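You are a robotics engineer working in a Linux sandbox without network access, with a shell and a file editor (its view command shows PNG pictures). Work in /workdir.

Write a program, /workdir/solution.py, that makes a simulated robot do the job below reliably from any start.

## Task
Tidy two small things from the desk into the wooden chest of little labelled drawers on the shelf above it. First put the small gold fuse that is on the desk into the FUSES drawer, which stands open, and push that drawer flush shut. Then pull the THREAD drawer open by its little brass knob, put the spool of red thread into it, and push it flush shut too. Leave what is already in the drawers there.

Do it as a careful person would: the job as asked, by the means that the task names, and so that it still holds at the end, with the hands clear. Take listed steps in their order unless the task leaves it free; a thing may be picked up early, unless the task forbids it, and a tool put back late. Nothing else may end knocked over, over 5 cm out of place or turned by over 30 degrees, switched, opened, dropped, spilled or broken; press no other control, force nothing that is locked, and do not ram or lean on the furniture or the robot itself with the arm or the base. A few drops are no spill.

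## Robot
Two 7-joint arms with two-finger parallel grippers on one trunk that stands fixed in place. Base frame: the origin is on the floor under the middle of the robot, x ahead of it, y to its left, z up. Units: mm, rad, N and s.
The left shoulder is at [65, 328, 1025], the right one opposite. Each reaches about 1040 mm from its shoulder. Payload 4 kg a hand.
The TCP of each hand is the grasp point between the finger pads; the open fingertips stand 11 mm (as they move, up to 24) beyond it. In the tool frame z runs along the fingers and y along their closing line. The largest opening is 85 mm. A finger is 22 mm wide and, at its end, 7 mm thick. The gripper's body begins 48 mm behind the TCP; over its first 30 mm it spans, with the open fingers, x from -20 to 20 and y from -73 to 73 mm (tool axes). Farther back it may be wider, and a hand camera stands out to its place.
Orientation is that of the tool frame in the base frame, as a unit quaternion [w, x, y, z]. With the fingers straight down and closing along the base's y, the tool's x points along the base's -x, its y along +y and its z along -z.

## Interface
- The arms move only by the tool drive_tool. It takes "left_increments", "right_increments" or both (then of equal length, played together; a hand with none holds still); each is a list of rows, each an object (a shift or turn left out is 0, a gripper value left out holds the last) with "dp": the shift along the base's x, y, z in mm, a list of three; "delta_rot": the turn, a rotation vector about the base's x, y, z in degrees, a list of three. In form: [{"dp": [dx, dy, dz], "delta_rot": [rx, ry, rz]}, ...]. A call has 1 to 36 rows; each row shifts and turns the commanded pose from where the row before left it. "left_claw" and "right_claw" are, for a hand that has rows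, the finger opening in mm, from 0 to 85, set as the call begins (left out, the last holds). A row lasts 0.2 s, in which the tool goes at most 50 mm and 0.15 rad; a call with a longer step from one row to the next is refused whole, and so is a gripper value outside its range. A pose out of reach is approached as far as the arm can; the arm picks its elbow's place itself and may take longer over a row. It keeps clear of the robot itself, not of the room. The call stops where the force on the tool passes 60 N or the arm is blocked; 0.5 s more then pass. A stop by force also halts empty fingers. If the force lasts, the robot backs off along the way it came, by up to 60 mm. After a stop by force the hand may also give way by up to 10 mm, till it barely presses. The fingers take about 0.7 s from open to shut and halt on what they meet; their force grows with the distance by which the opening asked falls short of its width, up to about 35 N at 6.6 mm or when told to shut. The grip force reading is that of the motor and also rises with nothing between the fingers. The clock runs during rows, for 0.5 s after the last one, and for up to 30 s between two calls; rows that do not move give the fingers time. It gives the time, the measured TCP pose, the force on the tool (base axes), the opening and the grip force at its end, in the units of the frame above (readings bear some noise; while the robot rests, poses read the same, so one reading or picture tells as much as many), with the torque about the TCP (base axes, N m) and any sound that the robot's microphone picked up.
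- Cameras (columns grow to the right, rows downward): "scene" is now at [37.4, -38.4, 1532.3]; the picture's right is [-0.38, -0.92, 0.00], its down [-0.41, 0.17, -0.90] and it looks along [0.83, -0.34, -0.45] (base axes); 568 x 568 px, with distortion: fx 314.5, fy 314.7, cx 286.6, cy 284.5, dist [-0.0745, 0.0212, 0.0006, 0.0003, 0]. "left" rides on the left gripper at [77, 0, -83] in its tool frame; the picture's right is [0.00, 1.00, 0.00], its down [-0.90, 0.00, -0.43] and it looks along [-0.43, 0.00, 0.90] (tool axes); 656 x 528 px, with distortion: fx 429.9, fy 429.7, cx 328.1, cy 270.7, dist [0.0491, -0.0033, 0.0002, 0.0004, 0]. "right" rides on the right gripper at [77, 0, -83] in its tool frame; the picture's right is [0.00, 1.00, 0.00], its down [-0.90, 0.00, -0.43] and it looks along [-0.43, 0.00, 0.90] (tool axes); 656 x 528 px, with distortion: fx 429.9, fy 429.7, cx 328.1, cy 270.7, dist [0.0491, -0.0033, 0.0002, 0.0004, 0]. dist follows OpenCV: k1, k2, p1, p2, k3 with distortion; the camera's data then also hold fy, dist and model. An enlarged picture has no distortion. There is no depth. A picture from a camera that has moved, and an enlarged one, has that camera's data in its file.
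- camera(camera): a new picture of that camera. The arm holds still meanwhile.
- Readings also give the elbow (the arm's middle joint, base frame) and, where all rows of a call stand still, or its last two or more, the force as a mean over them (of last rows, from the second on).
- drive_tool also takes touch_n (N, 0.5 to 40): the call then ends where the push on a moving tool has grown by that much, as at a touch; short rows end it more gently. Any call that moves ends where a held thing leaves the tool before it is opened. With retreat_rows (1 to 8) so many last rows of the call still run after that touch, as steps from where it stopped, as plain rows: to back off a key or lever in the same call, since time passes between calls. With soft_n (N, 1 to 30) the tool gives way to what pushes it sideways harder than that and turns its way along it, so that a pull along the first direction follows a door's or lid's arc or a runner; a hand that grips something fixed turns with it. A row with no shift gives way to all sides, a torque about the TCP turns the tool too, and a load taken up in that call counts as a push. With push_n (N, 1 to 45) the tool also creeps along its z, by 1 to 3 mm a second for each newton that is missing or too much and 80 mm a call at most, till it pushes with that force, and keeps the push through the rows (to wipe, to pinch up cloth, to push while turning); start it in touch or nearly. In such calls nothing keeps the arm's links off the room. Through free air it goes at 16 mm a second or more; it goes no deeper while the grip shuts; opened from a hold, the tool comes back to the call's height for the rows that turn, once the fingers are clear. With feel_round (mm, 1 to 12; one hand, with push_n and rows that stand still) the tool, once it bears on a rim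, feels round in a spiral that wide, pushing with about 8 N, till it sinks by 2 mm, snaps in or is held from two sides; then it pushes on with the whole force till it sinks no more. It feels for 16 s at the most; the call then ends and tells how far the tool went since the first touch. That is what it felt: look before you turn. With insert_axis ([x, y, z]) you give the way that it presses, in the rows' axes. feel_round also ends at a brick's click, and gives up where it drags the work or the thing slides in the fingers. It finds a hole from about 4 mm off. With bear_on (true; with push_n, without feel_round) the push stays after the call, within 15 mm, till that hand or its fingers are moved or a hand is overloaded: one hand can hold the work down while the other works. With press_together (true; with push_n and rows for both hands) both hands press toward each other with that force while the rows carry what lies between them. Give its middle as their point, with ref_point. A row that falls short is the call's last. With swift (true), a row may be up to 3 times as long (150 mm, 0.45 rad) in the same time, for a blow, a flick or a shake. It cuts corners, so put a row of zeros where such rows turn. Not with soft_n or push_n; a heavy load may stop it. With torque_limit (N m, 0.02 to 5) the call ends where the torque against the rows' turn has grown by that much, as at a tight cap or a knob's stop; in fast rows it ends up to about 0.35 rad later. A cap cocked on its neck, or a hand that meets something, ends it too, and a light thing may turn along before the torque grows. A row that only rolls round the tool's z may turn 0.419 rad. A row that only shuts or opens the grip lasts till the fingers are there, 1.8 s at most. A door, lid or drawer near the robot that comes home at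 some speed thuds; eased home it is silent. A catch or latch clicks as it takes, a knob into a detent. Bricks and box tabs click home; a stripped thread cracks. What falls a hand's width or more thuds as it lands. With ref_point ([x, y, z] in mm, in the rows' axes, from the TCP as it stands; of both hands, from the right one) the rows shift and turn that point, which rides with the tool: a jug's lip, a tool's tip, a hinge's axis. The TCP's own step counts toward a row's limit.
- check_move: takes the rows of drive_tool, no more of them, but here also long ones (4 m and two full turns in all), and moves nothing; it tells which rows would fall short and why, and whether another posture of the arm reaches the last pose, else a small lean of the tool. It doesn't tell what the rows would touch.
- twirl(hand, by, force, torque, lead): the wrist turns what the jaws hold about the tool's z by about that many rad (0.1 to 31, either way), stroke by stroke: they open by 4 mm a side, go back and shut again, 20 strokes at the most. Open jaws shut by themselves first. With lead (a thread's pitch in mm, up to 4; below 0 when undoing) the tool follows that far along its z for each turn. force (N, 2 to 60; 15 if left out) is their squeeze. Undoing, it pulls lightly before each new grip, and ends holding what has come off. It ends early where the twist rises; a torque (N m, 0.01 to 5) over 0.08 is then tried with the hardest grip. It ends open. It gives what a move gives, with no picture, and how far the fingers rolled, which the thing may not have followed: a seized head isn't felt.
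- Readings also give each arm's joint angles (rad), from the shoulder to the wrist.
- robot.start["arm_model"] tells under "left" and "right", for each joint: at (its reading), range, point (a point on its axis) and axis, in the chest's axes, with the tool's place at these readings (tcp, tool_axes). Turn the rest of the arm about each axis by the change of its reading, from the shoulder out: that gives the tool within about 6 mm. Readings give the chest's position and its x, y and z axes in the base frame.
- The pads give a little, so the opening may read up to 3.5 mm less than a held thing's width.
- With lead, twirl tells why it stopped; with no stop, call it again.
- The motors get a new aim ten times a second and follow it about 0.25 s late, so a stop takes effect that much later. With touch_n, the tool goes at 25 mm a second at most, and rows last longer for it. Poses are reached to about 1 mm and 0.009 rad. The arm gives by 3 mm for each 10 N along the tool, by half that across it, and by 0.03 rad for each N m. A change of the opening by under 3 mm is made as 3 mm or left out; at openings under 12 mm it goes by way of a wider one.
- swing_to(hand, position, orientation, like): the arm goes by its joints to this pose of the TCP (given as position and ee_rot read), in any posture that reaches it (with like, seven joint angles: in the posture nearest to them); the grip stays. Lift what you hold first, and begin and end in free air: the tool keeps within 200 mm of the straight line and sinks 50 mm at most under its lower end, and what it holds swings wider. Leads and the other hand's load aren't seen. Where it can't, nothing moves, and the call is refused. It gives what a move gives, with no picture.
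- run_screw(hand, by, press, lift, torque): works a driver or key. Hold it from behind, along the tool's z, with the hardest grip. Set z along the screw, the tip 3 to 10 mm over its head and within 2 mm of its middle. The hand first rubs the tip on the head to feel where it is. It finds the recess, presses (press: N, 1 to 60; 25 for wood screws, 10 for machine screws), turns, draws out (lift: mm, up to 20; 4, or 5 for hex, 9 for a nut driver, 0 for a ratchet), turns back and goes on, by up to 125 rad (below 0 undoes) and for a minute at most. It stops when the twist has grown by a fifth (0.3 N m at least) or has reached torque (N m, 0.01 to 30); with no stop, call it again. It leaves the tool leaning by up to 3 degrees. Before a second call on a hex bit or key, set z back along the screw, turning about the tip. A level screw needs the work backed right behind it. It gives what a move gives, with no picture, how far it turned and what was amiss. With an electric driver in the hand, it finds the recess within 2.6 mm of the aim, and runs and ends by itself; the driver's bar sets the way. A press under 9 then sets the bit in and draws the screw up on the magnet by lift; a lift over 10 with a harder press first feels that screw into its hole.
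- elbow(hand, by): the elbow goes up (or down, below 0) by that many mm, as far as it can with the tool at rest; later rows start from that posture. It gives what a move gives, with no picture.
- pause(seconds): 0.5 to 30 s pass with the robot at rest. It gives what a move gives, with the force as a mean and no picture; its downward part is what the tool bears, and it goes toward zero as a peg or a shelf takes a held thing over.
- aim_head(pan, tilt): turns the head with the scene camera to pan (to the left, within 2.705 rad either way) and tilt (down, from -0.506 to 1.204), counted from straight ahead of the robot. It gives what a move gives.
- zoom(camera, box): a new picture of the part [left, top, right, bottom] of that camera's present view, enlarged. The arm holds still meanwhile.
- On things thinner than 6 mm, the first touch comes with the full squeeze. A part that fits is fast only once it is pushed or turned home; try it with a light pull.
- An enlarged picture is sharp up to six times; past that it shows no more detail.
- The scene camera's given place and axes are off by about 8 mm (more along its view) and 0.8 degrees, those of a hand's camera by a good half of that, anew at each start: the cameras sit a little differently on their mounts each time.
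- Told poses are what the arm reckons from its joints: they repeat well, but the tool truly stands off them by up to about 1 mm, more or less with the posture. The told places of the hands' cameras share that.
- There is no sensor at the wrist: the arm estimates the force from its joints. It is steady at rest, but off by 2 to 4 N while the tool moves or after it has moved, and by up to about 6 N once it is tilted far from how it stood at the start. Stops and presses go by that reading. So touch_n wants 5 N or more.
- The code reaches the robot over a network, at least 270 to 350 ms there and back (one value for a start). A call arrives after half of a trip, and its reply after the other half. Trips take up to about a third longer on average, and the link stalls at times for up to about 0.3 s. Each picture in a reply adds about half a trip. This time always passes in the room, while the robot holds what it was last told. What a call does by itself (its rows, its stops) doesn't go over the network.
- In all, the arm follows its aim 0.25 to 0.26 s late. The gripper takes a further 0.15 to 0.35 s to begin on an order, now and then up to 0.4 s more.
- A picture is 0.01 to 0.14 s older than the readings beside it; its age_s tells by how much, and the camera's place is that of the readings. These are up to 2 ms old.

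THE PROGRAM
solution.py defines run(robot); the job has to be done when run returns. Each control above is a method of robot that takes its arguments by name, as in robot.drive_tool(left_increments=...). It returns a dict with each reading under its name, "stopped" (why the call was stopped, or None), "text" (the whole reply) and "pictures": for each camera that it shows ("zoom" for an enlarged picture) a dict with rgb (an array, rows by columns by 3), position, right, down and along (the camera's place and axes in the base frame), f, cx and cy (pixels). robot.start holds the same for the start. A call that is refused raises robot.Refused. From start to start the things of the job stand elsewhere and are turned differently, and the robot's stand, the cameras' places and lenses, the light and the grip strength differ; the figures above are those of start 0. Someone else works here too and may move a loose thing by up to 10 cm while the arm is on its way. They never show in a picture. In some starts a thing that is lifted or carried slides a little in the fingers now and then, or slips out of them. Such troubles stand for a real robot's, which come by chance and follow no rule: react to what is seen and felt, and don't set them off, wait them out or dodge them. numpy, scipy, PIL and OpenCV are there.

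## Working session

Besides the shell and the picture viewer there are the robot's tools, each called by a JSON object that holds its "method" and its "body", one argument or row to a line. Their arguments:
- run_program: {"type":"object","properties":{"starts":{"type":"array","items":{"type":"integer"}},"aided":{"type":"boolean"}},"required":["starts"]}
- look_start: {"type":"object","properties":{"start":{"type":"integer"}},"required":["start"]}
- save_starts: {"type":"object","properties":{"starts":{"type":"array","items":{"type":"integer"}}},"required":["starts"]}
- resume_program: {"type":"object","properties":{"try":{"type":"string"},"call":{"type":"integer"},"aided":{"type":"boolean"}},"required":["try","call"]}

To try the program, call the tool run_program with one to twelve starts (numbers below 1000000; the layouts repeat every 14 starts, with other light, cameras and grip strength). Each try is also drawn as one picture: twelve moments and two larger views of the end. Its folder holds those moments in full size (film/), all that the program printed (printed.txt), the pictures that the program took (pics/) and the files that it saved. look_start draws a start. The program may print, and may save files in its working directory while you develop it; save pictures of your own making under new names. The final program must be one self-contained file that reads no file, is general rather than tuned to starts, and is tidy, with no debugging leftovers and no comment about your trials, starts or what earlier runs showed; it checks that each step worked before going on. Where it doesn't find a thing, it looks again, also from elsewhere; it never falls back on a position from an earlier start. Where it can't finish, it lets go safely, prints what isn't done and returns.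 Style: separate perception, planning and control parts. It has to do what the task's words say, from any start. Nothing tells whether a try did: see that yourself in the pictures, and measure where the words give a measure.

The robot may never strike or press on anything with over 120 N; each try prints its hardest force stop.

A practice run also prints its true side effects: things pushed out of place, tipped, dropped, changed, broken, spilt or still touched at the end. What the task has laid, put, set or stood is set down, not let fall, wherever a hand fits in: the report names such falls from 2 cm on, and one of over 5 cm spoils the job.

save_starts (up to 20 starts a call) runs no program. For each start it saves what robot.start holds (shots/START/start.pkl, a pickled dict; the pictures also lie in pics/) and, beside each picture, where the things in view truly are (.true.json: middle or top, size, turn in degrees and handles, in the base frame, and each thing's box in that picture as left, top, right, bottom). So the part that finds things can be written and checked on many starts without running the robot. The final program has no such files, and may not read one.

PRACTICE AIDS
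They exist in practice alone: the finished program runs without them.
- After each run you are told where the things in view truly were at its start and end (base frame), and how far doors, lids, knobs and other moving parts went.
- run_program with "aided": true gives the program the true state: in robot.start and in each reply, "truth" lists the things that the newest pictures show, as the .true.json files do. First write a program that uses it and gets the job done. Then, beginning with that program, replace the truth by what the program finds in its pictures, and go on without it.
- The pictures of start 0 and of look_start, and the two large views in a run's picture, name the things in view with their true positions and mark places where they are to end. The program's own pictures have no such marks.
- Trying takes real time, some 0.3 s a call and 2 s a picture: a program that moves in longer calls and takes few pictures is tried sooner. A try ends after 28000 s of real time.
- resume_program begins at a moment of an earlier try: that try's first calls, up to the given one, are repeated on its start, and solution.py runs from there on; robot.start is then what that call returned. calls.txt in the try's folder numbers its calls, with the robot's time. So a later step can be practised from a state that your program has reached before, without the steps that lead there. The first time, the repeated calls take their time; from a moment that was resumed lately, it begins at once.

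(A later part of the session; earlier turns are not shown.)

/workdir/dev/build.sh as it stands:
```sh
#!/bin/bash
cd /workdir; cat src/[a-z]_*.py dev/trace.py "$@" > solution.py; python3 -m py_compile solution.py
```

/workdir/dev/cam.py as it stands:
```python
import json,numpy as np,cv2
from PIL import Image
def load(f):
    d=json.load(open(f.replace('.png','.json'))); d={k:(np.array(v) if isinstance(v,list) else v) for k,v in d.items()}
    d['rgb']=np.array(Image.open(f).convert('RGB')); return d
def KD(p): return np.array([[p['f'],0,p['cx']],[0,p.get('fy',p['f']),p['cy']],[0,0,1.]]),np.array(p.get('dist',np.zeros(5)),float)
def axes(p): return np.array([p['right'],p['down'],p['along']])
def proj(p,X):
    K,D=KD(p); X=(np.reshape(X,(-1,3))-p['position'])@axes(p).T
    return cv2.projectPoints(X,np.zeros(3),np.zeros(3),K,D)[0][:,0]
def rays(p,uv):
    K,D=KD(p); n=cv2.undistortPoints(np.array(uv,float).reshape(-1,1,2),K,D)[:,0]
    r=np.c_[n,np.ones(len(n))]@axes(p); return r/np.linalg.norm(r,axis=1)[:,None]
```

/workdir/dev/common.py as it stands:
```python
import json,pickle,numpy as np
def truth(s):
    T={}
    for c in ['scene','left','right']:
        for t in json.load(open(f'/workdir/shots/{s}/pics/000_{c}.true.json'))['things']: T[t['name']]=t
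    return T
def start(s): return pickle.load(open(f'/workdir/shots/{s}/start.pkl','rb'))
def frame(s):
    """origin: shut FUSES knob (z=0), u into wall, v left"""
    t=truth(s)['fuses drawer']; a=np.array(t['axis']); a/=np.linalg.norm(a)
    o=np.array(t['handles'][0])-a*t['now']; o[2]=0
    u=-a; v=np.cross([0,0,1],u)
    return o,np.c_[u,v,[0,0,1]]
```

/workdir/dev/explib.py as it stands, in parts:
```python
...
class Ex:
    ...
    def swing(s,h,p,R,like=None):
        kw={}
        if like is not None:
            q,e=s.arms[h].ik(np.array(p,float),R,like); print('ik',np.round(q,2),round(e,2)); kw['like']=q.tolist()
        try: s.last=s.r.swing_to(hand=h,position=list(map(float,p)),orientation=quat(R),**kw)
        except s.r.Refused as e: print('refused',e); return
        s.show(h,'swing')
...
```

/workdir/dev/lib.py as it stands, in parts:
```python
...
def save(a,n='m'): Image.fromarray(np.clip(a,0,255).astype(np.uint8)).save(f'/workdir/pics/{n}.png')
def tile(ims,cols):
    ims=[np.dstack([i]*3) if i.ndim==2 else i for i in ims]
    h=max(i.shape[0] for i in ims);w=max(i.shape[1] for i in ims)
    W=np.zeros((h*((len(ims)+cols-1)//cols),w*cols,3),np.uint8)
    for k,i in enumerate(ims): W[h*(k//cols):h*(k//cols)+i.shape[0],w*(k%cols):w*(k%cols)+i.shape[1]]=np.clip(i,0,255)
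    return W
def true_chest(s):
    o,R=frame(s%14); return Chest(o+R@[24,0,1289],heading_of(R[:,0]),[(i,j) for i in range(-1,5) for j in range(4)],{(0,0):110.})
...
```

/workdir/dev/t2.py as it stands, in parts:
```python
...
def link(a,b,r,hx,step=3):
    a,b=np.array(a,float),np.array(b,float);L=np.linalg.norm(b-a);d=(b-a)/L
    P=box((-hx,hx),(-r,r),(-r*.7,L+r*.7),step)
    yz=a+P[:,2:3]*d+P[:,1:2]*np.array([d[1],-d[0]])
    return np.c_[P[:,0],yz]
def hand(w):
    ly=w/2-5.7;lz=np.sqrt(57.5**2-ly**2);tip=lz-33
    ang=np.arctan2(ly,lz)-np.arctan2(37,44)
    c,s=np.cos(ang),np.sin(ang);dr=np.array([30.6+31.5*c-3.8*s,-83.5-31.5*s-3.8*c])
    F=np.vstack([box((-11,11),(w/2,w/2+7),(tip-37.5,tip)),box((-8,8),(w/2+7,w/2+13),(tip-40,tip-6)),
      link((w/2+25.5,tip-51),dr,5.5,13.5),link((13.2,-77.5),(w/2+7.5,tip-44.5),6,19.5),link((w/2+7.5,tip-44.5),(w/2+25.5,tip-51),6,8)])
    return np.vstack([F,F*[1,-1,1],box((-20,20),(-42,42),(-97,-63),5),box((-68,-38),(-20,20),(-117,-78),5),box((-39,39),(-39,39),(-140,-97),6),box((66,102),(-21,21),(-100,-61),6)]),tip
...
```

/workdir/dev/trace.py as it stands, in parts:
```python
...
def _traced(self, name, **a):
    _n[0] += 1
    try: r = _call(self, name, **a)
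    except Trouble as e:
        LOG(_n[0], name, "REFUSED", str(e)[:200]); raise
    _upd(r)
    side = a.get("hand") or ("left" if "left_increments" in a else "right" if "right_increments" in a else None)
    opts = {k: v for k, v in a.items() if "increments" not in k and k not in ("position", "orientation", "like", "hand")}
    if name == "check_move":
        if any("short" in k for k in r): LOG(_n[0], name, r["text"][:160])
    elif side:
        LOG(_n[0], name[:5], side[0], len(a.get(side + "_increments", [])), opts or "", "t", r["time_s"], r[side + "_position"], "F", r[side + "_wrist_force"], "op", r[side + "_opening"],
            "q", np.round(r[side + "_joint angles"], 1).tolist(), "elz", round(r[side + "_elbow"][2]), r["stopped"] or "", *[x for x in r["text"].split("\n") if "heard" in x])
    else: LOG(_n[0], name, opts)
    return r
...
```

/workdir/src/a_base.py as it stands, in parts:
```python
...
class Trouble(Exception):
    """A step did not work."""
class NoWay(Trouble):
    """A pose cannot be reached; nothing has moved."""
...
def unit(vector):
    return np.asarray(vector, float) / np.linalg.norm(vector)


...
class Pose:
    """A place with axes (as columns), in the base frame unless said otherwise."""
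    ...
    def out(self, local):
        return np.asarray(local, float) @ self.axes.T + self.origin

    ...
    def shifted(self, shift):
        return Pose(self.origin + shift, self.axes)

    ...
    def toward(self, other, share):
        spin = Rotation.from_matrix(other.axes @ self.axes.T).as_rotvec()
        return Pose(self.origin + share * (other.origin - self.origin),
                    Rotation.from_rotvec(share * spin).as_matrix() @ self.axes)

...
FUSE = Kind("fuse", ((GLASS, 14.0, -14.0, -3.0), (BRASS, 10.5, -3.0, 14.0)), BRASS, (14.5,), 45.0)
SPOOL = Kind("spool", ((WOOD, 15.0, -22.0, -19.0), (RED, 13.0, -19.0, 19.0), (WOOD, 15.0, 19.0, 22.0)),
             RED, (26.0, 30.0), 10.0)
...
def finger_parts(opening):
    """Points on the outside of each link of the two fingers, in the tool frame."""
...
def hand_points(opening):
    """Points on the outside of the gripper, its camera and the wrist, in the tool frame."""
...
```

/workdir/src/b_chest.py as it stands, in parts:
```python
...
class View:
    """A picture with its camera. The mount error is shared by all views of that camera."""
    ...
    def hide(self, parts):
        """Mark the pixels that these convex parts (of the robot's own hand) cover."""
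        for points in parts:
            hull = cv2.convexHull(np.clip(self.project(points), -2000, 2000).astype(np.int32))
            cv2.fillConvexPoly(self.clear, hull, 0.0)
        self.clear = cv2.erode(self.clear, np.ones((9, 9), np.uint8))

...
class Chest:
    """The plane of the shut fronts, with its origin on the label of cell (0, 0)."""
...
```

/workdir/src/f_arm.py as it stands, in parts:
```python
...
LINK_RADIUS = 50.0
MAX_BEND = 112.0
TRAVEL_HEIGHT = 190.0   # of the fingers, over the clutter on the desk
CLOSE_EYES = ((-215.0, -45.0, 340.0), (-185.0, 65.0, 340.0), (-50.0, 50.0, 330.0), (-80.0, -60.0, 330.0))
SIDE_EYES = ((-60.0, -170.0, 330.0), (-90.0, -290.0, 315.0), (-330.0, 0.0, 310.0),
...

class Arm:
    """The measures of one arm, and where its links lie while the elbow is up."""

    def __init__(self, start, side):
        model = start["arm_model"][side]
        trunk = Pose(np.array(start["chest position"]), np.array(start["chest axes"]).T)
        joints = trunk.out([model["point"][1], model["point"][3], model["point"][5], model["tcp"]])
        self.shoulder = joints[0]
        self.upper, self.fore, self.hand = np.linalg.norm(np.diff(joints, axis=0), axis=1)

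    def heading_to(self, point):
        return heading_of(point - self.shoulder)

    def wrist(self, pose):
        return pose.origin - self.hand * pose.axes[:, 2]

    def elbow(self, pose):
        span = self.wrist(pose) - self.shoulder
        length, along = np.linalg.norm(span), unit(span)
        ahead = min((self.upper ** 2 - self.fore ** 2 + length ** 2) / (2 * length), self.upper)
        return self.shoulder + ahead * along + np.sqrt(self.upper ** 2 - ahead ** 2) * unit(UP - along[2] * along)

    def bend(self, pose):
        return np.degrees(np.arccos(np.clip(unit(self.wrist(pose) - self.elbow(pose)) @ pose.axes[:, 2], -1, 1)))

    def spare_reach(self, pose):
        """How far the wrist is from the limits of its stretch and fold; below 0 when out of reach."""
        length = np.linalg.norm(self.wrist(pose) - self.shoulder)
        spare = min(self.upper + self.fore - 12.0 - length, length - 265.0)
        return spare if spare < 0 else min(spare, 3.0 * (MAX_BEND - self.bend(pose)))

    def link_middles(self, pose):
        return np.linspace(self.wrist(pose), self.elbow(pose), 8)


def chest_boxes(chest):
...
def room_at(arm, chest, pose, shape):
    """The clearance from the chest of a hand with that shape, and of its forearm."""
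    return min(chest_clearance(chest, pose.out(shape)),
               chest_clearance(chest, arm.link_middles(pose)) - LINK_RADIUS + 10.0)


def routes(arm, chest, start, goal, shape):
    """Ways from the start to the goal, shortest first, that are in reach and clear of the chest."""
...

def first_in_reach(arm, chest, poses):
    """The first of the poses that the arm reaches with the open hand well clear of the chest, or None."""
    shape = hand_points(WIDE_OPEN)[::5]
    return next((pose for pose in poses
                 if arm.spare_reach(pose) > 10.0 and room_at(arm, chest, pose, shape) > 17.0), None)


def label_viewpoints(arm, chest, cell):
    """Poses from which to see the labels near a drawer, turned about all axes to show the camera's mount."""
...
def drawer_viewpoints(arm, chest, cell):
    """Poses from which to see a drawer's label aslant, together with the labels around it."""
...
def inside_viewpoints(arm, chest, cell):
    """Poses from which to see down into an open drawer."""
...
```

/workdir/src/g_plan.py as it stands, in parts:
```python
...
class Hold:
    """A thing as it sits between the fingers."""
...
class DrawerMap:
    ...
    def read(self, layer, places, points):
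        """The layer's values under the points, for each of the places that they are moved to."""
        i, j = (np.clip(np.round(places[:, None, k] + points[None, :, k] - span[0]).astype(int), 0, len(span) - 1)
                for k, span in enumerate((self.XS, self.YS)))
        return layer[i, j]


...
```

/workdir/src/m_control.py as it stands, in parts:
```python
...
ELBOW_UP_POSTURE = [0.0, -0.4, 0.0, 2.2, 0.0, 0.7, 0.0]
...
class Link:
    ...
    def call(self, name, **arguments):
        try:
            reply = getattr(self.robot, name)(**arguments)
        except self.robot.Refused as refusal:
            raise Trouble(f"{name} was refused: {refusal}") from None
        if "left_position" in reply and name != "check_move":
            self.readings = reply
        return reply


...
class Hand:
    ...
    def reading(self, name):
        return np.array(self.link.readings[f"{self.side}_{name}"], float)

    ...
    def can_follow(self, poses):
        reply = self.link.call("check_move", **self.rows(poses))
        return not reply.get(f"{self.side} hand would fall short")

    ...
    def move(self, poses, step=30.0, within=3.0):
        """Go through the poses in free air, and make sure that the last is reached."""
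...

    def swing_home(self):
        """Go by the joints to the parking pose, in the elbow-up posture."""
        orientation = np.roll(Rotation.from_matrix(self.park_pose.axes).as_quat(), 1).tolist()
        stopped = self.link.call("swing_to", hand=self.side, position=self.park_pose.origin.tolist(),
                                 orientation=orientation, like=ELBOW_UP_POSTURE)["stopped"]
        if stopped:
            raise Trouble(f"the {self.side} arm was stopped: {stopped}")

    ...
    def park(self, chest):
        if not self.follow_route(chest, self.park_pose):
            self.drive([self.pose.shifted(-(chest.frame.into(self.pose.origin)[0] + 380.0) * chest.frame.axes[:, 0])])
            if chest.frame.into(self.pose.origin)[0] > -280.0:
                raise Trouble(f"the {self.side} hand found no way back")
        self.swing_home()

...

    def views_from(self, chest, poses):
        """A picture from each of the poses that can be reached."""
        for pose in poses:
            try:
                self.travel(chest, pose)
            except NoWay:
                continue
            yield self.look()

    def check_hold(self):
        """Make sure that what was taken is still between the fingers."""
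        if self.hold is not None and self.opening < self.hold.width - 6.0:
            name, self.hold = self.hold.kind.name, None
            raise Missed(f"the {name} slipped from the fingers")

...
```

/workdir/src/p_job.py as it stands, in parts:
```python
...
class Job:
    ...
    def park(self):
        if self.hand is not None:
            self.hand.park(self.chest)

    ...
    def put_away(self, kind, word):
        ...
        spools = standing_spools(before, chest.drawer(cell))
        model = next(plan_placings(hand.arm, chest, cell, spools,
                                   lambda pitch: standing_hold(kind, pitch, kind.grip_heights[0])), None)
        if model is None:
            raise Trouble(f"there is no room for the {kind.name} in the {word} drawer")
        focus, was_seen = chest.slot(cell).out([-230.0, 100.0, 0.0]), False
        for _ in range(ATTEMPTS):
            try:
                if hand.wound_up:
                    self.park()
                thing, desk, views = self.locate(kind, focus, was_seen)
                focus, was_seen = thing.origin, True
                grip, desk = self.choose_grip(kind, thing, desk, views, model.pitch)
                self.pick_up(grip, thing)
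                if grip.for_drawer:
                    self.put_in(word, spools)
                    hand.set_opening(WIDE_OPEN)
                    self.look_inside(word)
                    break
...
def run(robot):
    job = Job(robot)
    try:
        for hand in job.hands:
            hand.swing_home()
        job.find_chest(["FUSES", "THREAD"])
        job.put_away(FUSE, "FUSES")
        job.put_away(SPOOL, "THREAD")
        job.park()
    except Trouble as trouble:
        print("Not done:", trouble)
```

{"method": "run_program", "body": {
  "starts": [14,21],
  "aided": true
}}

```text
start 14: the program ran to its end; ended at 309 s after 159 calls; force stops 0; side effects: none; picture: runs/010_start14/film.png
truly, at the start (base frame, mm): plug fuse middle [671.0, -138.0, 774.0], turned 132.0 degrees; fuses drawer middle [875.0, -459.0, 1261.0], slid to 110.0 (shut 0.0, open 115.0); thread drawer middle [879.0, -611.0, 1261.0], slid to 0.0 (shut 0.0, open 115.0); thread spool middle [750.0, -272.0, 782.0], turned -157.0 degrees; brooch middle [453.0, -438.0, 766.0], turned -135.0 degrees; reading glasses middle [552.0, -339.0, 769.0], turned -135.0 degrees; Monday evening lid middle [480.0, -582.0, 784.0], turned to -0.0 degrees (shut 0.0, open 125.0); Tuesday evening lid middle [462.0, -600.0, 784.0], turned to -0.0 degrees (shut 0.0, open 125.0)
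truly, at the end (base frame, mm): fuses drawer middle [953.0, -537.0, 1261.0], slid to 0.0 (shut 0.0, open 115.0); thread drawer middle [879.0, -611.0, 1261.0], slid to -0.0 (shut 0.0, open 115.0); brooch middle [453.0, -438.0, 766.0], turned -135.0 degrees; reading glasses middle [552.0, -339.0, 769.0], turned -135.0 degrees; Monday evening lid middle [480.0, -582.0, 784.0], turned to -0.0 degrees (shut 0.0, open 125.0); Tuesday evening lid middle [462.0, -600.0, 784.0], turned to -0.0 degrees (shut 0.0, open 125.0); Wednesday evening lid middle [443.0, -619.0, 784.0], turned to -0.0 degrees (shut 0.0, open 125.0); Thursday evening lid middle [425.0, -637.0, 784.0], turned to -0.0 degrees (shut 0.0, open 125.0); ultrasonic cleaner clean key middle [624.0, -519.0, 793.0], slid to -0.0 (shut 0.0, open 4.0); Friday evening lid middle [407.0, -656.0, 784.0], turned to -0.0 degrees (shut 0.0, open 125.0); evening pill box middle [426.0, -638.0, 771.0], turned -135.0 degrees; Saturday evening lid middle [388.0, -674.0, 784.0], turned to -0.0 degrees (shut 0.0, open 125.0); Sunday evening lid middle [370.0, -692.0, 784.0], turned to -0.0 degrees (shut 0.0, open 125.0); ultrasonic cleaner lid middle [720.0, -550.0, 862.0], turned to -0.0 degrees (shut 0.0, open 105.0)
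truly, parts that move: fuses drawer slides from 0 (shut) to 115 (open) mm: 110 at the start, -0 to 110.1 on the way, 0 at the end; thread drawer slides from 0 (shut) to 115 (open) mm: 0 at the start, 0 to 106.7 on the way, -0 at the end; Monday evening lid turns from 0 (shut) to 125 (open) degrees: -0 at the start, -0 to -0 on the way, -0 at the end; Tuesday evening lid turns from 0 (shut) to 125 (open) degrees: -0 at the start, -0 to -0 on the way, -0 at the end; Wednesday evening lid turns from 0 (shut) to 125 (open) degrees: -0 at the start, -0 to -0 on the way, -0 at the end; Thursday evening lid turns from 0 (shut) to 125 (open) degrees: -0 at the start, -0 to -0 on the way, -0 at the end; ultrasonic cleaner clean key slides from 0 (shut) to 4 (open) mm: -0 at the start, -0 to -0 on the way, -0 at the end; Friday evening lid turns from 0 (shut) to 125 (open) degrees: -0 at the start, -0 to -0 on the way, -0 at the end
Not done: swing_to was refused: it found no way there; nothing moved

start 21: the program ran to its end; ended at 352 s after 187 calls; force stops 0; side effects: none; picture: runs/010_start21/film.png
truly, at the start (base frame, mm): plug fuse middle [665.0, -146.0, 774.0], turned -124.0 degrees; fuses drawer middle [663.0, -601.0, 1261.0], slid to 110.0 (shut 0.0, open 115.0); thread drawer middle [667.0, -753.0, 1261.0], slid to 0.0 (shut 0.0, open 115.0); thread spool middle [602.0, -592.0, 782.0], turned 44.0 degrees; right hearing aid middle [507.0, -336.0, 765.0], turned -135.0 degrees; reading glasses middle [339.0, -481.0, 769.0], turned -135.0 degrees; left hearing aid middle [563.0, -279.0, 765.0], turned -135.0 degrees; hearing aid dryer dry key middle [621.0, -458.0, 791.0], slid to -0.0 (shut 0.0, open 4.0)
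truly, at the end (base frame, mm): fuses drawer middle [741.0, -679.0, 1261.0], slid to -0.0 (shut 0.0, open 115.0); thread drawer middle [667.0, -753.0, 1261.0], slid to -0.0 (shut 0.0, open 115.0); reading glasses middle [339.0, -481.0, 769.0], turned -135.0 degrees; right hearing aid middle [507.0, -336.0, 765.0], turned -135.0 degrees; hearing aid dryer dry key middle [621.0, -458.0, 791.0], slid to -0.0 (shut 0.0, open 4.0); left hearing aid middle [563.0, -279.0, 765.0], turned -135.0 degrees; ultrasonic cleaner lid middle [508.0, -691.0, 862.0], turned to -0.0 degrees (shut 0.0, open 105.0); ultrasonic cleaner clean key middle [412.0, -660.0, 793.0], slid to -0.0 (shut 0.0, open 4.0); brooch middle [240.0, -580.0, 766.0], turned -135.0 degrees; hearing aid dryer lid middle [689.0, -491.0, 821.0], turned to -0.0 degrees (shut 0.0, open 105.0); hearing aid dryer middle [674.0, -476.0, 787.0], turned -135.0 degrees; ultrasonic cleaner middle [490.0, -674.0, 807.0], turned -135.0 degrees
truly, parts that move: fuses drawer slides from 0 (shut) to 115 (open) mm: 110 at the start, -0 to 110 on the way, -0 at the end; thread drawer slides from 0 (shut) to 115 (open) mm: 0 at the start, 0 to 107.3 on the way, -0 at the end; hearing aid dryer dry key slides from 0 (shut) to 4 (open) mm: -0 at the start, -0 to -0 on the way, -0 at the end; ultrasonic cleaner lid turns from 0 (shut) to 105 (open) degrees: -0 at the start, -0 to -0 on the way, -0 at the end; ultrasonic cleaner clean key slides from 0 (shut) to 4 (open) mm: -0 at the start, -0 to -0 on the way, -0 at the end; hearing aid dryer lid turns from 0 (shut) to 105 (open) degrees: -0 at the start, -0 to -0 on the way, -0 at the end; magnets drawer slides from 0 (shut) to 115 (open) mm: 0 at the start, 0 to 0 on the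 way, 0 at the end; chalk drawer slides from 0 (shut) to 115 (open) mm: 0 at the start, 0 to 0 on the way, 0 at the end
```

```bash
cd /workdir && for s in 14 21; do grep -E "^##|heard|REFUSED|check_move|elbow" runs/010_start$s/trace.txt | cut -c1-200; echo; done; tail -4 runs/010_start14/trace.txt | cut -c1-200
```

```text
## cal right [ 1.2 -0.1 -0.3] 0.02 [-2.75, -7.62, -4.03, 0.17, -0.31, 0.12]
## opening FUSES 109.9 110.0
## pull_open done; cpu 3
## spools []
## hook failed tolist(), round(s.promise, 2), "L" * is_lying(s.pose)) for s in r[:3]]))
## hook failed tolist(), round(s.promise, 2), "L" * is_lying(s.pose)) for s in r[:3]]))
## hook failed tolist(), round(s.promise, 2), "L" * is_lying(s.pose)) for s in r[:3]]))
## hook failed  * is_lying(r.pose), _err(kind, r.pose.origin)))
## survey fuse [ 675.1 -133.2  750. ] z 760.25 ('free', 1.0, np.float64(1.0), 'err', array([0.6, 1.7, 0.2]))
## locate done; cpu 8
## grip fuse head 62 pitch 30 / 30.0 op 37 clear 16.3 cost 0 True
## hook failed  * is_lying(r.pose), _err(kind, r.pose.origin)))
## pick_up done; cpu 9
## release fuse at [38.4  5.  -0.2] fall 35.7 pitch 30 yaw 30
## put_in done; cpu 10
73 elbow r 0 {'by': 158.5343268657864} t 140.0 [764.0, -347.5, 1262.2] F [1.0, 0.6, 1.7] op 0.0 q [1.0, 0.8, 1.2, 1.3, 0.8, 0.6, -1.6] elz 1321 
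## opening FUSES -0.0 0.0
## push_shut done; cpu 10
## opening THREAD 0.0 0.0
## opening THREAD 106.9 106.7
## pull_open done; cpu 10
## spools [[36.7, 12.5], [90.3, -11.1]]
## hook failed tolist(), round(s.promise, 2), "L" * is_lying(s.pose)) for s in r[:3]]))
## hook failed tolist(), round(s.promise, 2), "L" * is_lying(s.pose)) for s in r[:3]]))
## hook failed tolist(), round(s.promise, 2), "L" * is_lying(s.pose)) for s in r[:3]]))
## hook failed  * is_lying(r.pose), _err(kind, r.pose.origin)))
## survey spool [ 750.8 -271.2  760.2] z 761.0 ('free', 1.0, np.float64(1.0), 'err', array([0.7, 0.6, 1. ]))
## locate done; cpu 13
## grip spool head 86 pitch 27 / 27.0 op 46 clear 20.7 cost 1 True
## hook failed  * is_lying(r.pose), _err(kind, r.pose.origin)))
## pick_up done; cpu 14
## release spool at [ 53.9 -18.6   5.7] fall 33.6 pitch 27 yaw 54
## put_in done; cpu 15
142 elbow r 0 {'by': 61.62314314604737} t 272.2 [732.5, -482.6, 1338.0] F [-1.0, -0.4, -1.1] op 85.2 q [0.4, 0.9, 2.1, 0.8, 1.7, -1.5, -3.1] elz 1290 
147 elbow r 0 {'by': 313.66807746537506} t 280.2 [692.3, -424.5, 1261.9] F [0.9, -0.1, 1.4] op 0.0 q [1.0, 1.2, 2.1, 1.7, 1.9, -0.6, -3.1] elz 1160 
155 elbow r 0 {'by': 67.80293168609137} t 302.8 [710.6, -490.1, 1384.0] F [0.4, 1.5, -1.2] op 85.2 q [0.9, 0.6, 1.8, 1.4, 2.2, -0.5, -2.8] elz 1373 
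## opening THREAD -0.0 -0.0
## push_shut done; cpu 15
159 swing_to REFUSED swing_to was refused: it found no way there; nothing moved

## cal right [ 0.6 -0.5  0.4] 0.04 [-0.68, 2.0, 5.61, -0.73, -0.03, 0.1]
## opening FUSES 109.9 110.0
## pull_open done; cpu 4
## spools []
## hook failed tolist(), round(s.promise, 2), "L" * is_lying(s.pose)) for s in r[:3]]))
## hook failed tolist(), round(s.promise, 2), "L" * is_lying(s.pose)) for s in r[:3]]))
## hook failed tolist(), round(s.promise, 2), "L" * is_lying(s.pose)) for s in r[:3]]))
## hook failed  * is_lying(r.pose), _err(kind, r.pose.origin)))
## survey fuse [ 670.3 -143.7  750. ] z 759.5 ('free', 1.0, np.float64(1.0), 'err', array([ 0.8, -0.5, -0.5]))
## locate done; cpu 10
## grip fuse head 62 pitch 45 / 45.0 op 37 clear 46.5 cost 0 True
## hook failed  * is_lying(r.pose), _err(kind, r.pose.origin)))
## pick_up done; cpu 11
## release fuse at [ 52.1  -7.5 -14.3] fall 21.6 pitch 45 yaw 6
## put_in done; cpu 13
## opening FUSES -0.0 -0.0
## push_shut done; cpu 13
## opening THREAD 0.0 0.0
## opening THREAD 107.4 107.3
## pull_open done; cpu 13
## spools [[36.3, 11.5], [89.7, -12.0]]
## hook failed tolist(), round(s.promise, 2), "L" * is_lying(s.pose)) for s in r[:3]]))
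## hook failed tolist(), round(s.promise, 2), "L" * is_lying(s.pose)) for s in r[:3]]))
## hook failed tolist(), round(s.promise, 2), "L" * is_lying(s.pose)) for s in r[:3]]))
## hook failed  * is_lying(r.pose), _err(kind, r.pose.origin)))
## survey spool [ 603.5 -592.3  759.5] z 760.25 ('free', 0.79, np.float64(1.0), 'err', array([-0.1,  0.3,  0.2]))
## locate done; cpu 17
136 elbow r 0 {'by': 227.36332500115532} t 241.9 [397.1, -768.0, 969.5] F [-0.1, -2.4, -0.4] op 85.2 q [-1.9, 0.9, -0.9, 1.6, -0.6, 0.8, 1.9] elz 1278 
## grip spool head -11 pitch 30 / 30.0 op 46 clear 9.5 cost 7 True
## hook failed  * is_lying(r.pose), _err(kind, r.pose.origin)))
## pick_up done; cpu 20
157 elbow r 0 {'by': 124.26124375977133} t 287.3 [447.5, -579.4, 1371.2] F [0.1, -3.5, -0.3] op 29.6 q [1.5, -1.0, 0.5, 1.3, -2.1, -1.5, 3.1] elz 1261 
158 check_move right hand would fall short: row 1, 2 (row 1: joint 7 at its end (1 is at the shoulder); short by 90.0 mm and 0.0 rad; another posture of the arm reaches the la
## release spool at [ 52.8 -19.1   4.3] fall 31.5 pitch 27 yaw 18
## put_in done; cpu 22
## opening THREAD 0.0 -0.0
## push_shut done; cpu 22

## opening THREAD -0.0 -0.0
## push_shut done; cpu 15
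158 drive r 15  t 308.4 [389.4, -390.6, 1090.2] F [-0.2, 0.9, 1.2] op 85.2 q [2.0, 0.5, 2.8, 2.2, 2.3, -1.0, -1.9] elz 1401 
159 swing_to REFUSED swing_to was refused: it found no way there; nothing moved
```

View /workdir/runs/010_start21/film.png

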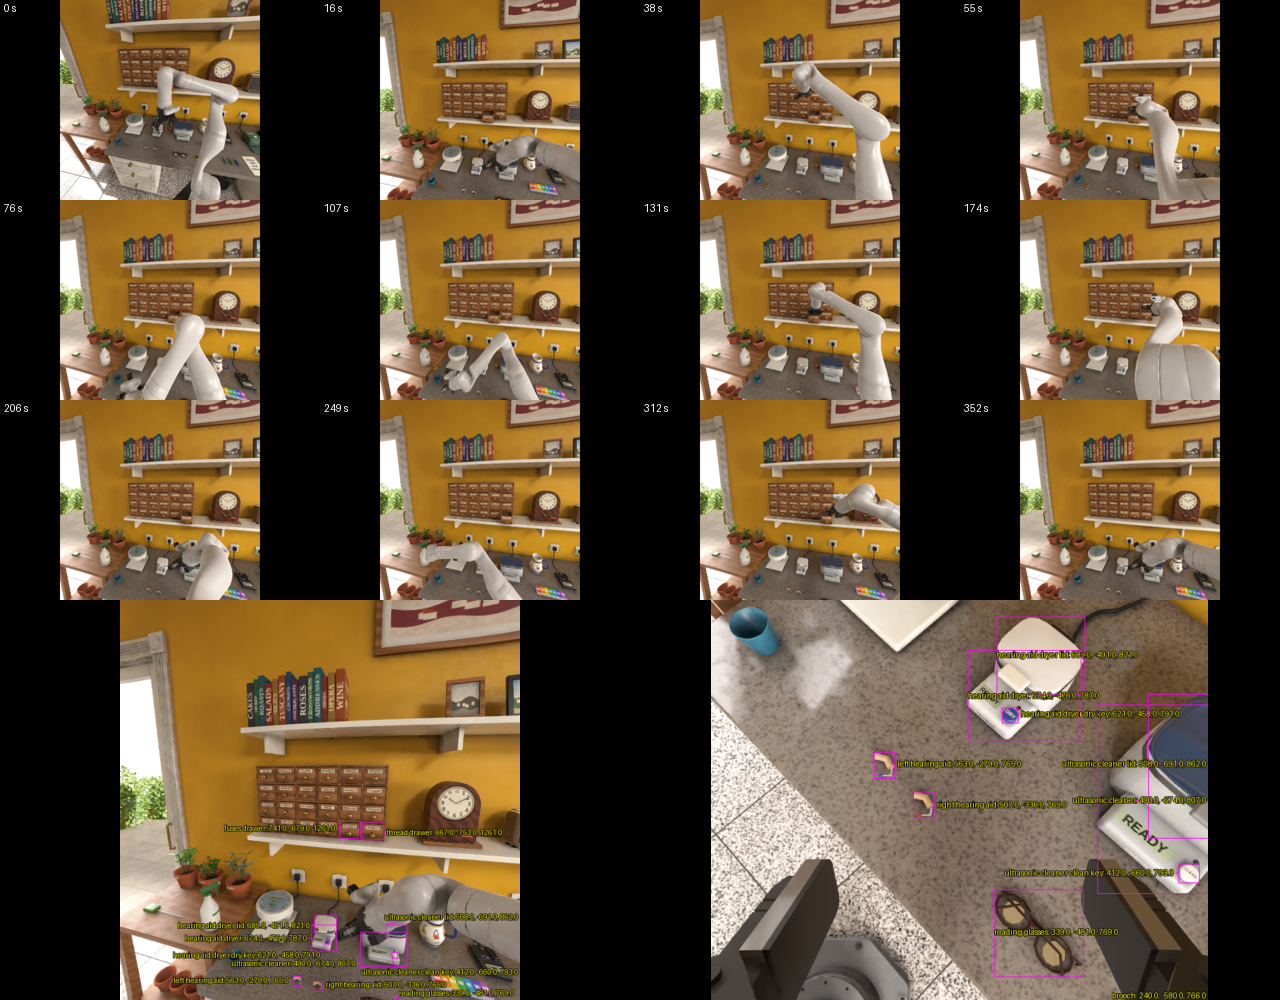

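```bash
cd /workdir/dev && cat >> lib.py <<'E'
def looks(run):
    """every hand look of a traced run: (meta dict, View)"""
    m=pickle.load(open(f'/workdir/runs/{run}/meta.pkl','rb'))
    calls=[int(l.split()[0]) for l in open(f'/workdir/runs/{run}/trace.txt') if len(l.split())>1 and l.split()[1] in('camera','zoom')]
    F=dict(zip(calls,[f for f in sorted(glob.glob(f'/workdir/runs/{run}/pics/*.png')) if '/000_' not in f]))
    for g in m['groups']:
        g['file']=F[g['n']]; g['tool']=Pose(*g['tool']); g['chest']=Chest(*g['chest'])
        if g['hold']: K=FUSE if g['hold'][0]=='fuse' else SPOOL; g['hold']=Hold(K,Pose(*g['hold'][1:]),0)
        yield g
def view_of(g):
    v=View(load(g['file']),g['mount']); v.hide([g['tool'].out(p) for p in finger_parts(round(g['opening']))]); return v
E
sed -i 's/"L" \* is_lying(\([a-z]\).pose)/"L" * int(is_lying(\1.pose))/g' trace.py
python3 -c "
from lib import *
ims=[]
for g in looks('010_start14'):
    if 'put_in' in g['by'] or 'look_inside' in g['by']: ims.append(cv2.resize(view_of(g).rgb,None,fx=.5,fy=.5,interpolation=cv2.INTER_AREA))
save(tile(ims,4))"
```

```text
(no output)
```

View /workdir/pics/m.png

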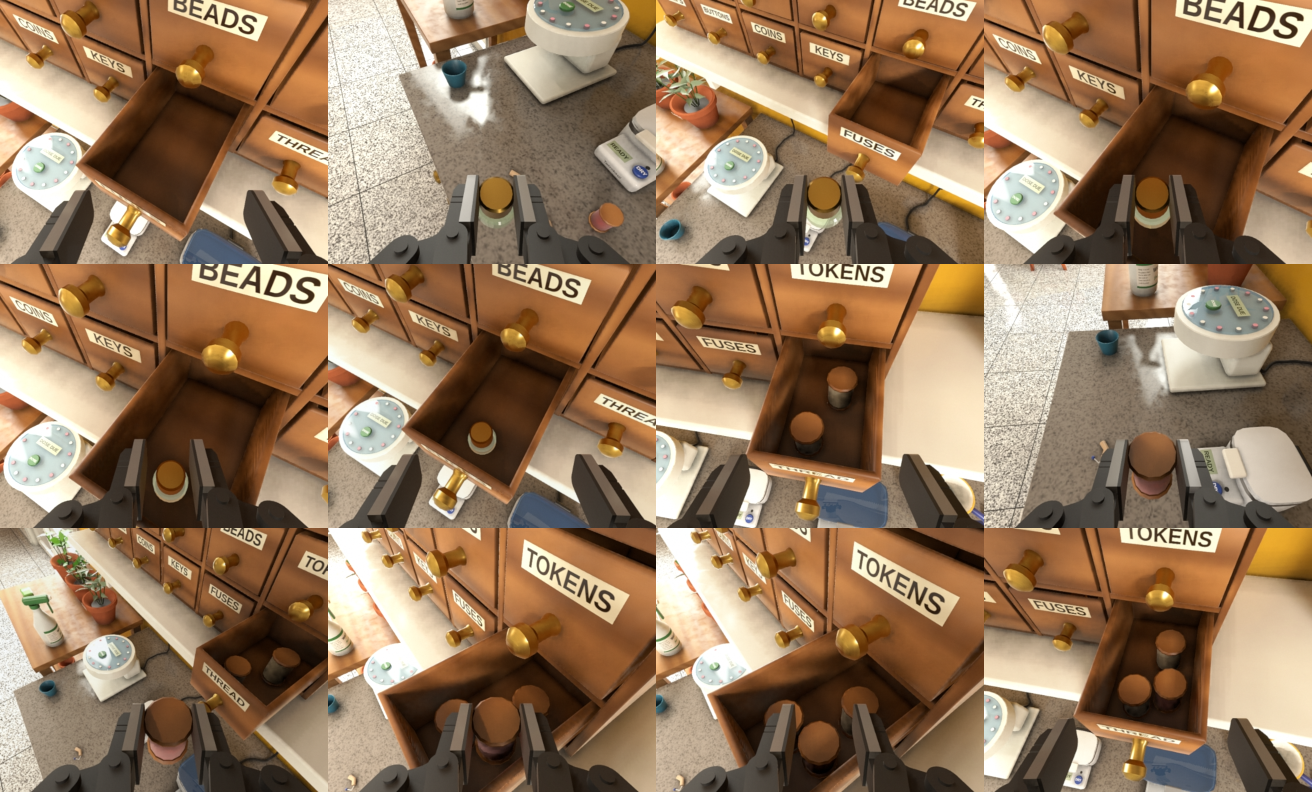

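```bash
cd /workdir && cat > dev/ed.py <<'E'
def sub(f,a,b):
    f='/workdir/src/'+f; s=open(f).read(); assert s.count(a)==1,(f,a,s.count(a)); open(f,'w').write(s.replace(a,b))
def cut(f,a,b,new):
    f='/workdir/src/'+f; s=open(f).read(); i=s.index(a); j=s.index(b,i) if b else len(s); open(f,'w').write(s[:i]+new+s[j:])
E
cd dev && python3 - <<'E'
from ed import *
f='f_arm.py'
cut(f,'class Arm:','    def heading_to','''class Arm:
    """The measures of one arm, and its postures with the elbow up."""

    def __init__(self, start, side):
        model = start["arm_model"][side]
        trunk = Pose(np.array(start["chest position"]), np.array(start["chest axes"]).T)
        self.pivots, self.axes = trunk.out(model["point"]), np.array([unit(trunk.axes @ a) for a in model["axis"]])
        self.angles, self.limits = np.array(model["at"]), np.array(model["range"]).T + [[0.02], [-0.02]]
        self.tool = Pose(trunk.out(model["tcp"]), trunk.axes @ np.array(model["tool_axes"]).T)
        self.shoulder = self.pivots[1]
        self.upper, self.fore, self.hand = np.linalg.norm(np.diff([*self.pivots[1::2], self.tool.origin], axis=0), axis=1)

    def tool_at(self, angles):
        origin, axes = self.tool.origin, self.tool.axes
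        spins = Rotation.from_rotvec(self.axes * (angles - self.angles)[:, None]).as_matrix()
        for pivot, spin in zip(self.pivots[::-1], spins[::-1]):
            origin, axes = pivot + spin @ (origin - pivot), spin @ axes
        return Pose(origin, axes)

    def postures(self, pose, now):
        """Joint angles for the pose with the elbow up and little twist, those nearest to the present ones first."""
        easy = np.array([np.radians(self.heading_to(pose.origin)) * self.axes[0, 2], 0.3, 0.0, 1.5, 0.0, 0.7, 0.0])

        def misses(angles):
            tool = self.tool_at(angles)
            return np.r_[tool.origin - pose.origin, 150.0 * (tool.axes - pose.axes).ravel(), STIFFNESS * (angles - easy)]

        found = []
        for wrist in ((0, 0.7, 0), (1.3, -0.7, -1.3), (-1.3, -0.7, 1.3), (0, 0.7, 2.4), (0, 0.7, -2.4)):
            fit = least_squares(misses, np.r_[easy[:4], wrist], bounds=self.limits, max_nfev=40, ftol=1e-4)
            if np.abs(fit.fun[:12]).max() < 4.0 and all(np.abs(fit.x - other).max() > 0.5 for other in found):
                found.append(fit.x)
        return sorted(found, key=lambda angles: np.sum((angles - now) ** 2) + 3.0 * np.sum((angles - easy)[::2] ** 2))

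''')
sub(f,'''MAX_BEND = 112.0
''','''MAX_BEND = 112.0
STIFFNESS = np.array([2.0, 0.0, 5.0, 0.0, 0.7, 0.0, 0.7])     # of each joint, against leaving its easy angle
''')
sub(f,'''def first_in_reach(''','''def swing_posture(arm, chest, now, start, goal, shape):
    """Joint angles for the goal to which all joints can turn together, well clear of chest and desk; or None."""
    shape = shape[::5]
    margin = min(30.0, room_at(arm, chest, start, shape) - 3.0, room_at(arm, chest, goal, shape) - 3.0)
    lowest = min(pose.out(shape)[:, 2].min() for pose in (start, goal)) - 15.0
    for angles in arm.postures(goal, now) if margin > 10.0 else ():
        shares = np.linspace(0.0, 1.0, 5 + int(np.abs(angles - now).max() / 0.08))
        offset = start.origin - arm.tool_at(now).origin
        path = [arm.tool_at(now + share * (angles - now)).shifted(offset) for share in shares]
        if all(np.linalg.norm(pose.origin - start.toward(goal, share).origin) < 150.0
               and pose.out(shape)[:, 2].min() > lowest and room_at(arm, chest, pose, shape) > margin - 3.0
               for pose, share in zip(path, shares)):
            return angles
    return None


def first_in_reach(''')
f='m_control.py'
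cut(f,'    def swing_home(self):','    def views_from','''    def swing(self, pose, angles):
        """Go by the joints; tells whether the robot took the order."""
        orientation = np.roll(Rotation.from_matrix(pose.axes).as_quat(), 1)
        try:
            reply = self.link.call("swing_to", hand=self.side, position=pose.origin.tolist(),
                                   orientation=orientation.tolist(), like=list(map(float, angles)))
        except NoWay:
            return False
        self.check_hold()
        if reply["stopped"]:
            raise Trouble(f"the {self.side} arm was stopped: {reply['stopped']}")
        return True

    def shape(self):
        points = hand_points(round(self.opening))
        return points if self.hold is None else np.vstack([points, self.hold.points()])

    def swing_clear(self, chest, goal):
        """Go to the goal in an easy posture, if the way there is clear; tells whether it was."""
        angles = swing_posture(self.arm, chest, self.reading("joint angles"), self.pose, goal, self.shape())
        return angles is not None and self.swing(goal, angles)

    def travel(self, chest, goal):
        """Go to the goal round the chest and its shelf."""
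        for attempt in range(2):
            for way in islice(routes(self.arm, chest, self.pose, goal, self.shape()), 6):
                if len(way) == 1 and self.swing_clear(chest, goal):
                    return
                if self.can_follow(way):
                    for pose in way:
                        if len(way) == 1 or not self.swing_clear(chest, pose):
                            self.move([pose])
                    return
        raise NoWay(f"the {self.side} hand found no way to its goal")

''')
sub(f,'raise Trouble(f"{name} was refused','raise NoWay(f"{name} was refused')
sub(f,'        for attempt in range(2):\n','        for attempt in range(1):\n')
f='p_job.py'
sub(f,'self.hand.park(self.chest)','self.hand.travel(self.chest, self.hand.park_pose)')
sub(f,'''                if hand.wound_up:
                    self.park()
''','')
sub(f,'hand.swing_home()','hand.swing(hand.park_pose, ELBOW_UP_POSTURE)')
s=open('trace.py').read()
s=s.replace('''r["stopped"] or "", *''','''r["stopped"] or "", ("dq %.2f off %.2f dt %.1f" % (np.abs(np.array(a["like"]) - q0).max(), np.abs(np.array(a["like"]) - r[side + "_joint angles"]).max(), r["time_s"] - t0)) if "like" in a else "", *''')
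s=s.replace('''    _n[0] += 1
''','''    _n[0] += 1; q0 = self.readings.get(a.get("hand", "") + "_joint angles"); t0 = self.readings["time_s"]
''')
open('trace.py','w').write(s)
E
python3 -c "
from lib import *
import time
st=common.start(3);c=true_chest(3);a=Arm(st,'right');q=np.array([0,-.4,0,2.2,0,.7,0]);p=a.tool_at(q)
for g in label_viewpoints(a,c,(0,0))+drawer_viewpoints(a,c,(0,0))[:1]+inside_viewpoints(a,c,(0,0))[:1]:
    t=time.time();P=a.postures(g,q);n=swing_posture(a,c,q,p,g,hand_points(85));print(len(P),P[0].round(1),n is not None and n.round(1),round(time.time()-t,2));q=P[0] if n is None else n;p=g
"; cd ..; dev/build.sh
```

```text
3 [-0.5 -0.1 -0.1  1.4  1.2  1.  -1.2] [-0.5 -0.1 -0.1  1.4  1.2  1.  -1.2] 0.09
3 [-0.3  0.3 -0.   1.2  1.5  1.6 -2.1] [-0.3  0.3 -0.   1.2  1.5  1.6 -2.1] 0.1
3 [-0.3  0.3 -0.   0.9  1.3  1.5 -1.2] [-0.3  0.3 -0.   0.9  1.3  1.5 -1.2] 0.09
2 [-0.2  0.5 -0.   1.1  1.6  1.6 -0.9] [-0.2  0.5 -0.   1.1  1.6  1.6 -0.9] 0.08
3 [-0.5  0.2 -0.   0.9  0.8  1.3 -0.1] [-0.5  0.2 -0.   0.9  0.8  1.3 -0.1] 0.09
2 [-1.  -0.3  0.1  1.8 -1.   0.2  1.6] [-1.  -0.3  0.1  1.8 -1.   0.2  1.6] 0.08
4 [-1.3  0.   0.   1.  -0.5  1.1  0.5] [-1.3  0.   0.   1.  -0.5  1.1  0.5] 0.1
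2 [-1.4 -0.2  0.1  1.9 -1.8  0.5  1.2] [-1.4 -0.2  0.1  1.9 -1.8  0.5  1.2] 0.09
2 [-0.7 -0.2 -0.1  1.8  1.2  0.7 -1.2] [-0.7 -0.2 -0.   1.8 -2.  -0.7  1.9] 0.1
3 [-0.8  0.1 -0.   1.3  0.6  1.  -0.7] [-0.8  0.1 -0.   1.3 -2.6 -1.   2.4] 0.08
```

{"method": "run_program", "body": {
  "starts": [8,17],
  "aided": true
}}

```text
start 8: the program ran to its end; ended at 596 s after 291 calls; force stops 0; side effects: none; picture: runs/011_start8/film.png
truly, at the start (base frame, mm): plug fuse middle [872.0, 242.0, 774.0], turned 72.0 degrees; fuses drawer middle [894.0, 44.0, 1261.0], slid to 110.0 (shut 0.0, open 115.0); thread drawer middle [1004.0, -61.0, 1261.0], slid to 0.0 (shut 0.0, open 115.0); thread spool middle [558.0, 60.0, 782.0], turned -124.0 degrees; brooch middle [580.0, -240.0, 766.0], turned -90.0 degrees; rechargeable battery middle [580.0, -463.0, 766.0], turned -90.0 degrees; pill cup middle [600.0, 470.0, 780.0], turned -90.0 degrees
truly, at the end (base frame, mm): plug fuse middle [872.0, 242.0, 774.0], turned 72.0 degrees; fuses drawer middle [894.0, 44.0, 1261.0], slid to 110.0 (shut 0.0, open 115.0); thread drawer middle [1004.0, -61.0, 1261.0], slid to 0.0 (shut 0.0, open 115.0); dose key middle [810.0, 401.0, 903.0], slid to -0.0 (shut 0.0, open 4.0); hearing aid dryer lid middle [835.0, 140.0, 821.0], turned to -0.0 degrees (shut 0.0, open 105.0); pill dispenser middle [830.0, 401.0, 830.0], turned -90.0 degrees; hearing aid dryer middle [813.0, 140.0, 787.0], turned -90.0 degrees; hearing aid dryer dry key middle [763.0, 116.0, 791.0], slid to -0.0 (shut 0.0, open 4.0); hearing aid dryer plug middle [1088.0, 110.0, 890.0], turned -90.0 degrees; pill dispenser plug middle [1088.0, 370.0, 890.0], turned -90.0 degrees; hearing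 aid dryer cord middle [1007.0, 127.0, 781.0]; pill dispenser cord middle [1019.0, 372.0, 784.0]; coins drawer middle [1004.0, 254.0, 1261.0], slid to 0.0 (shut 0.0, open 115.0); keys drawer middle [1004.0, 149.0, 1261.0], slid to 0.0 (shut 0.0, open 115.0); buttons drawer middle [1004.0, 359.0, 1261.0], slid to 0.0 (shut 0.0, open 115.0); left hearing aid middle [596.0, 201.0, 765.0], turned -90.0 degrees
truly, parts that move: fuses drawer slides from 0 (shut) to 115 (open) mm: 110 at the start, 110 to 110 on the way, 110 at the end; thread drawer slides from 0 (shut) to 115 (open) mm: 0 at the start, 0 to 0 on the way, 0 at the end; Thursday evening lid turns from 0 (shut) to 125 (open) degrees: -0 at the start, -0 to -0 on the way, -0 at the end; Wednesday evening lid turns from 0 (shut) to 125 (open) degrees: -0 at the start, -0 to -0 on the way, -0 at the end; Friday evening lid turns from 0 (shut) to 125 (open) degrees: -0 at the start, -0 to -0 on the way, -0 at the end; Tuesday evening lid turns from 0 (shut) to 125 (open) degrees: -0 at the start, -0 to -0 on the way, -0 at the end; Saturday evening lid turns from 0 (shut) to 125 (open) degrees: -0 at the start, -0 to -0 on the way, -0 at the end; Monday evening lid turns from 0 (shut) to 125 (open) degrees: -0 at the start, -0 to -0 on the way, -0 at the end
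the hand met something beside the fuse; looking again
the hand met something beside the fuse; looking again
the hand met something beside the fuse; looking again
the hand met something beside the fuse; looking again
the hand met something beside the fuse; looking again
the hand met something beside the fuse; looking again
the hand met something beside the fuse; looking again
the hand met something beside the fuse; looking again
Not done: the fuse could not be put into the FUSES drawer

start 17: the program ran to its end; ended at 333 s after 135 calls; force stops 0; side effects: none; picture: runs/011_start17/film.png
truly, at the start (base frame, mm): plug fuse middle [691.0, -507.0, 774.0], turned -16.0 degrees; fuses drawer middle [344.0, -894.0, 1261.0], slid to 110.0 (shut 0.0, open 115.0); thread drawer middle [239.0, -1004.0, 1261.0], slid to 0.0 (shut 0.0, open 115.0)
truly, at the end (base frame, mm): fuses drawer middle [344.0, -1004.0, 1261.0], slid to -0.0 (shut 0.0, open 115.0); thread drawer middle [239.0, -1004.0, 1261.0], slid to -0.0 (shut 0.0, open 115.0); right hearing aid middle [421.0, -596.0, 765.0], turned -180.0 degrees; left hearing aid middle [501.0, -596.0, 765.0], turned -180.0 degrees; reading glasses middle [200.0, -580.0, 769.0], turned 180.0 degrees
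truly, parts that move: fuses drawer slides from 0 (shut) to 115 (open) mm: 110 at the start, -0 to 110 on the way, -0 at the end; thread drawer slides from 0 (shut) to 115 (open) mm: 0 at the start, 0 to 108.8 on the way, -0 at the end; magnets drawer slides from 0 (shut) to 115 (open) mm: 0 at the start, 0 to 0 on the way, 0 at the end; chalk drawer slides from 0 (shut) to 115 (open) mm: 0 at the start, 0 to 0 on the way, 0 at the end; rings drawer slides from 0 (shut) to 115 (open) mm: 0 at the start, 0 to 0 on the way, 0 at the end; spares drawer slides from 0 (shut) to 115 (open) mm: 0 at the start, 0 to 0 on the way, 0 at the end; beads drawer slides from 0 (shut) to 115 (open) mm: 0 at the start, 0 to 0 on the way, 0 at the end; dice drawer slides from 0 (shut) to 115 (open) mm: 0 at the start, 0 to 0 on the way, 0 at the end
```

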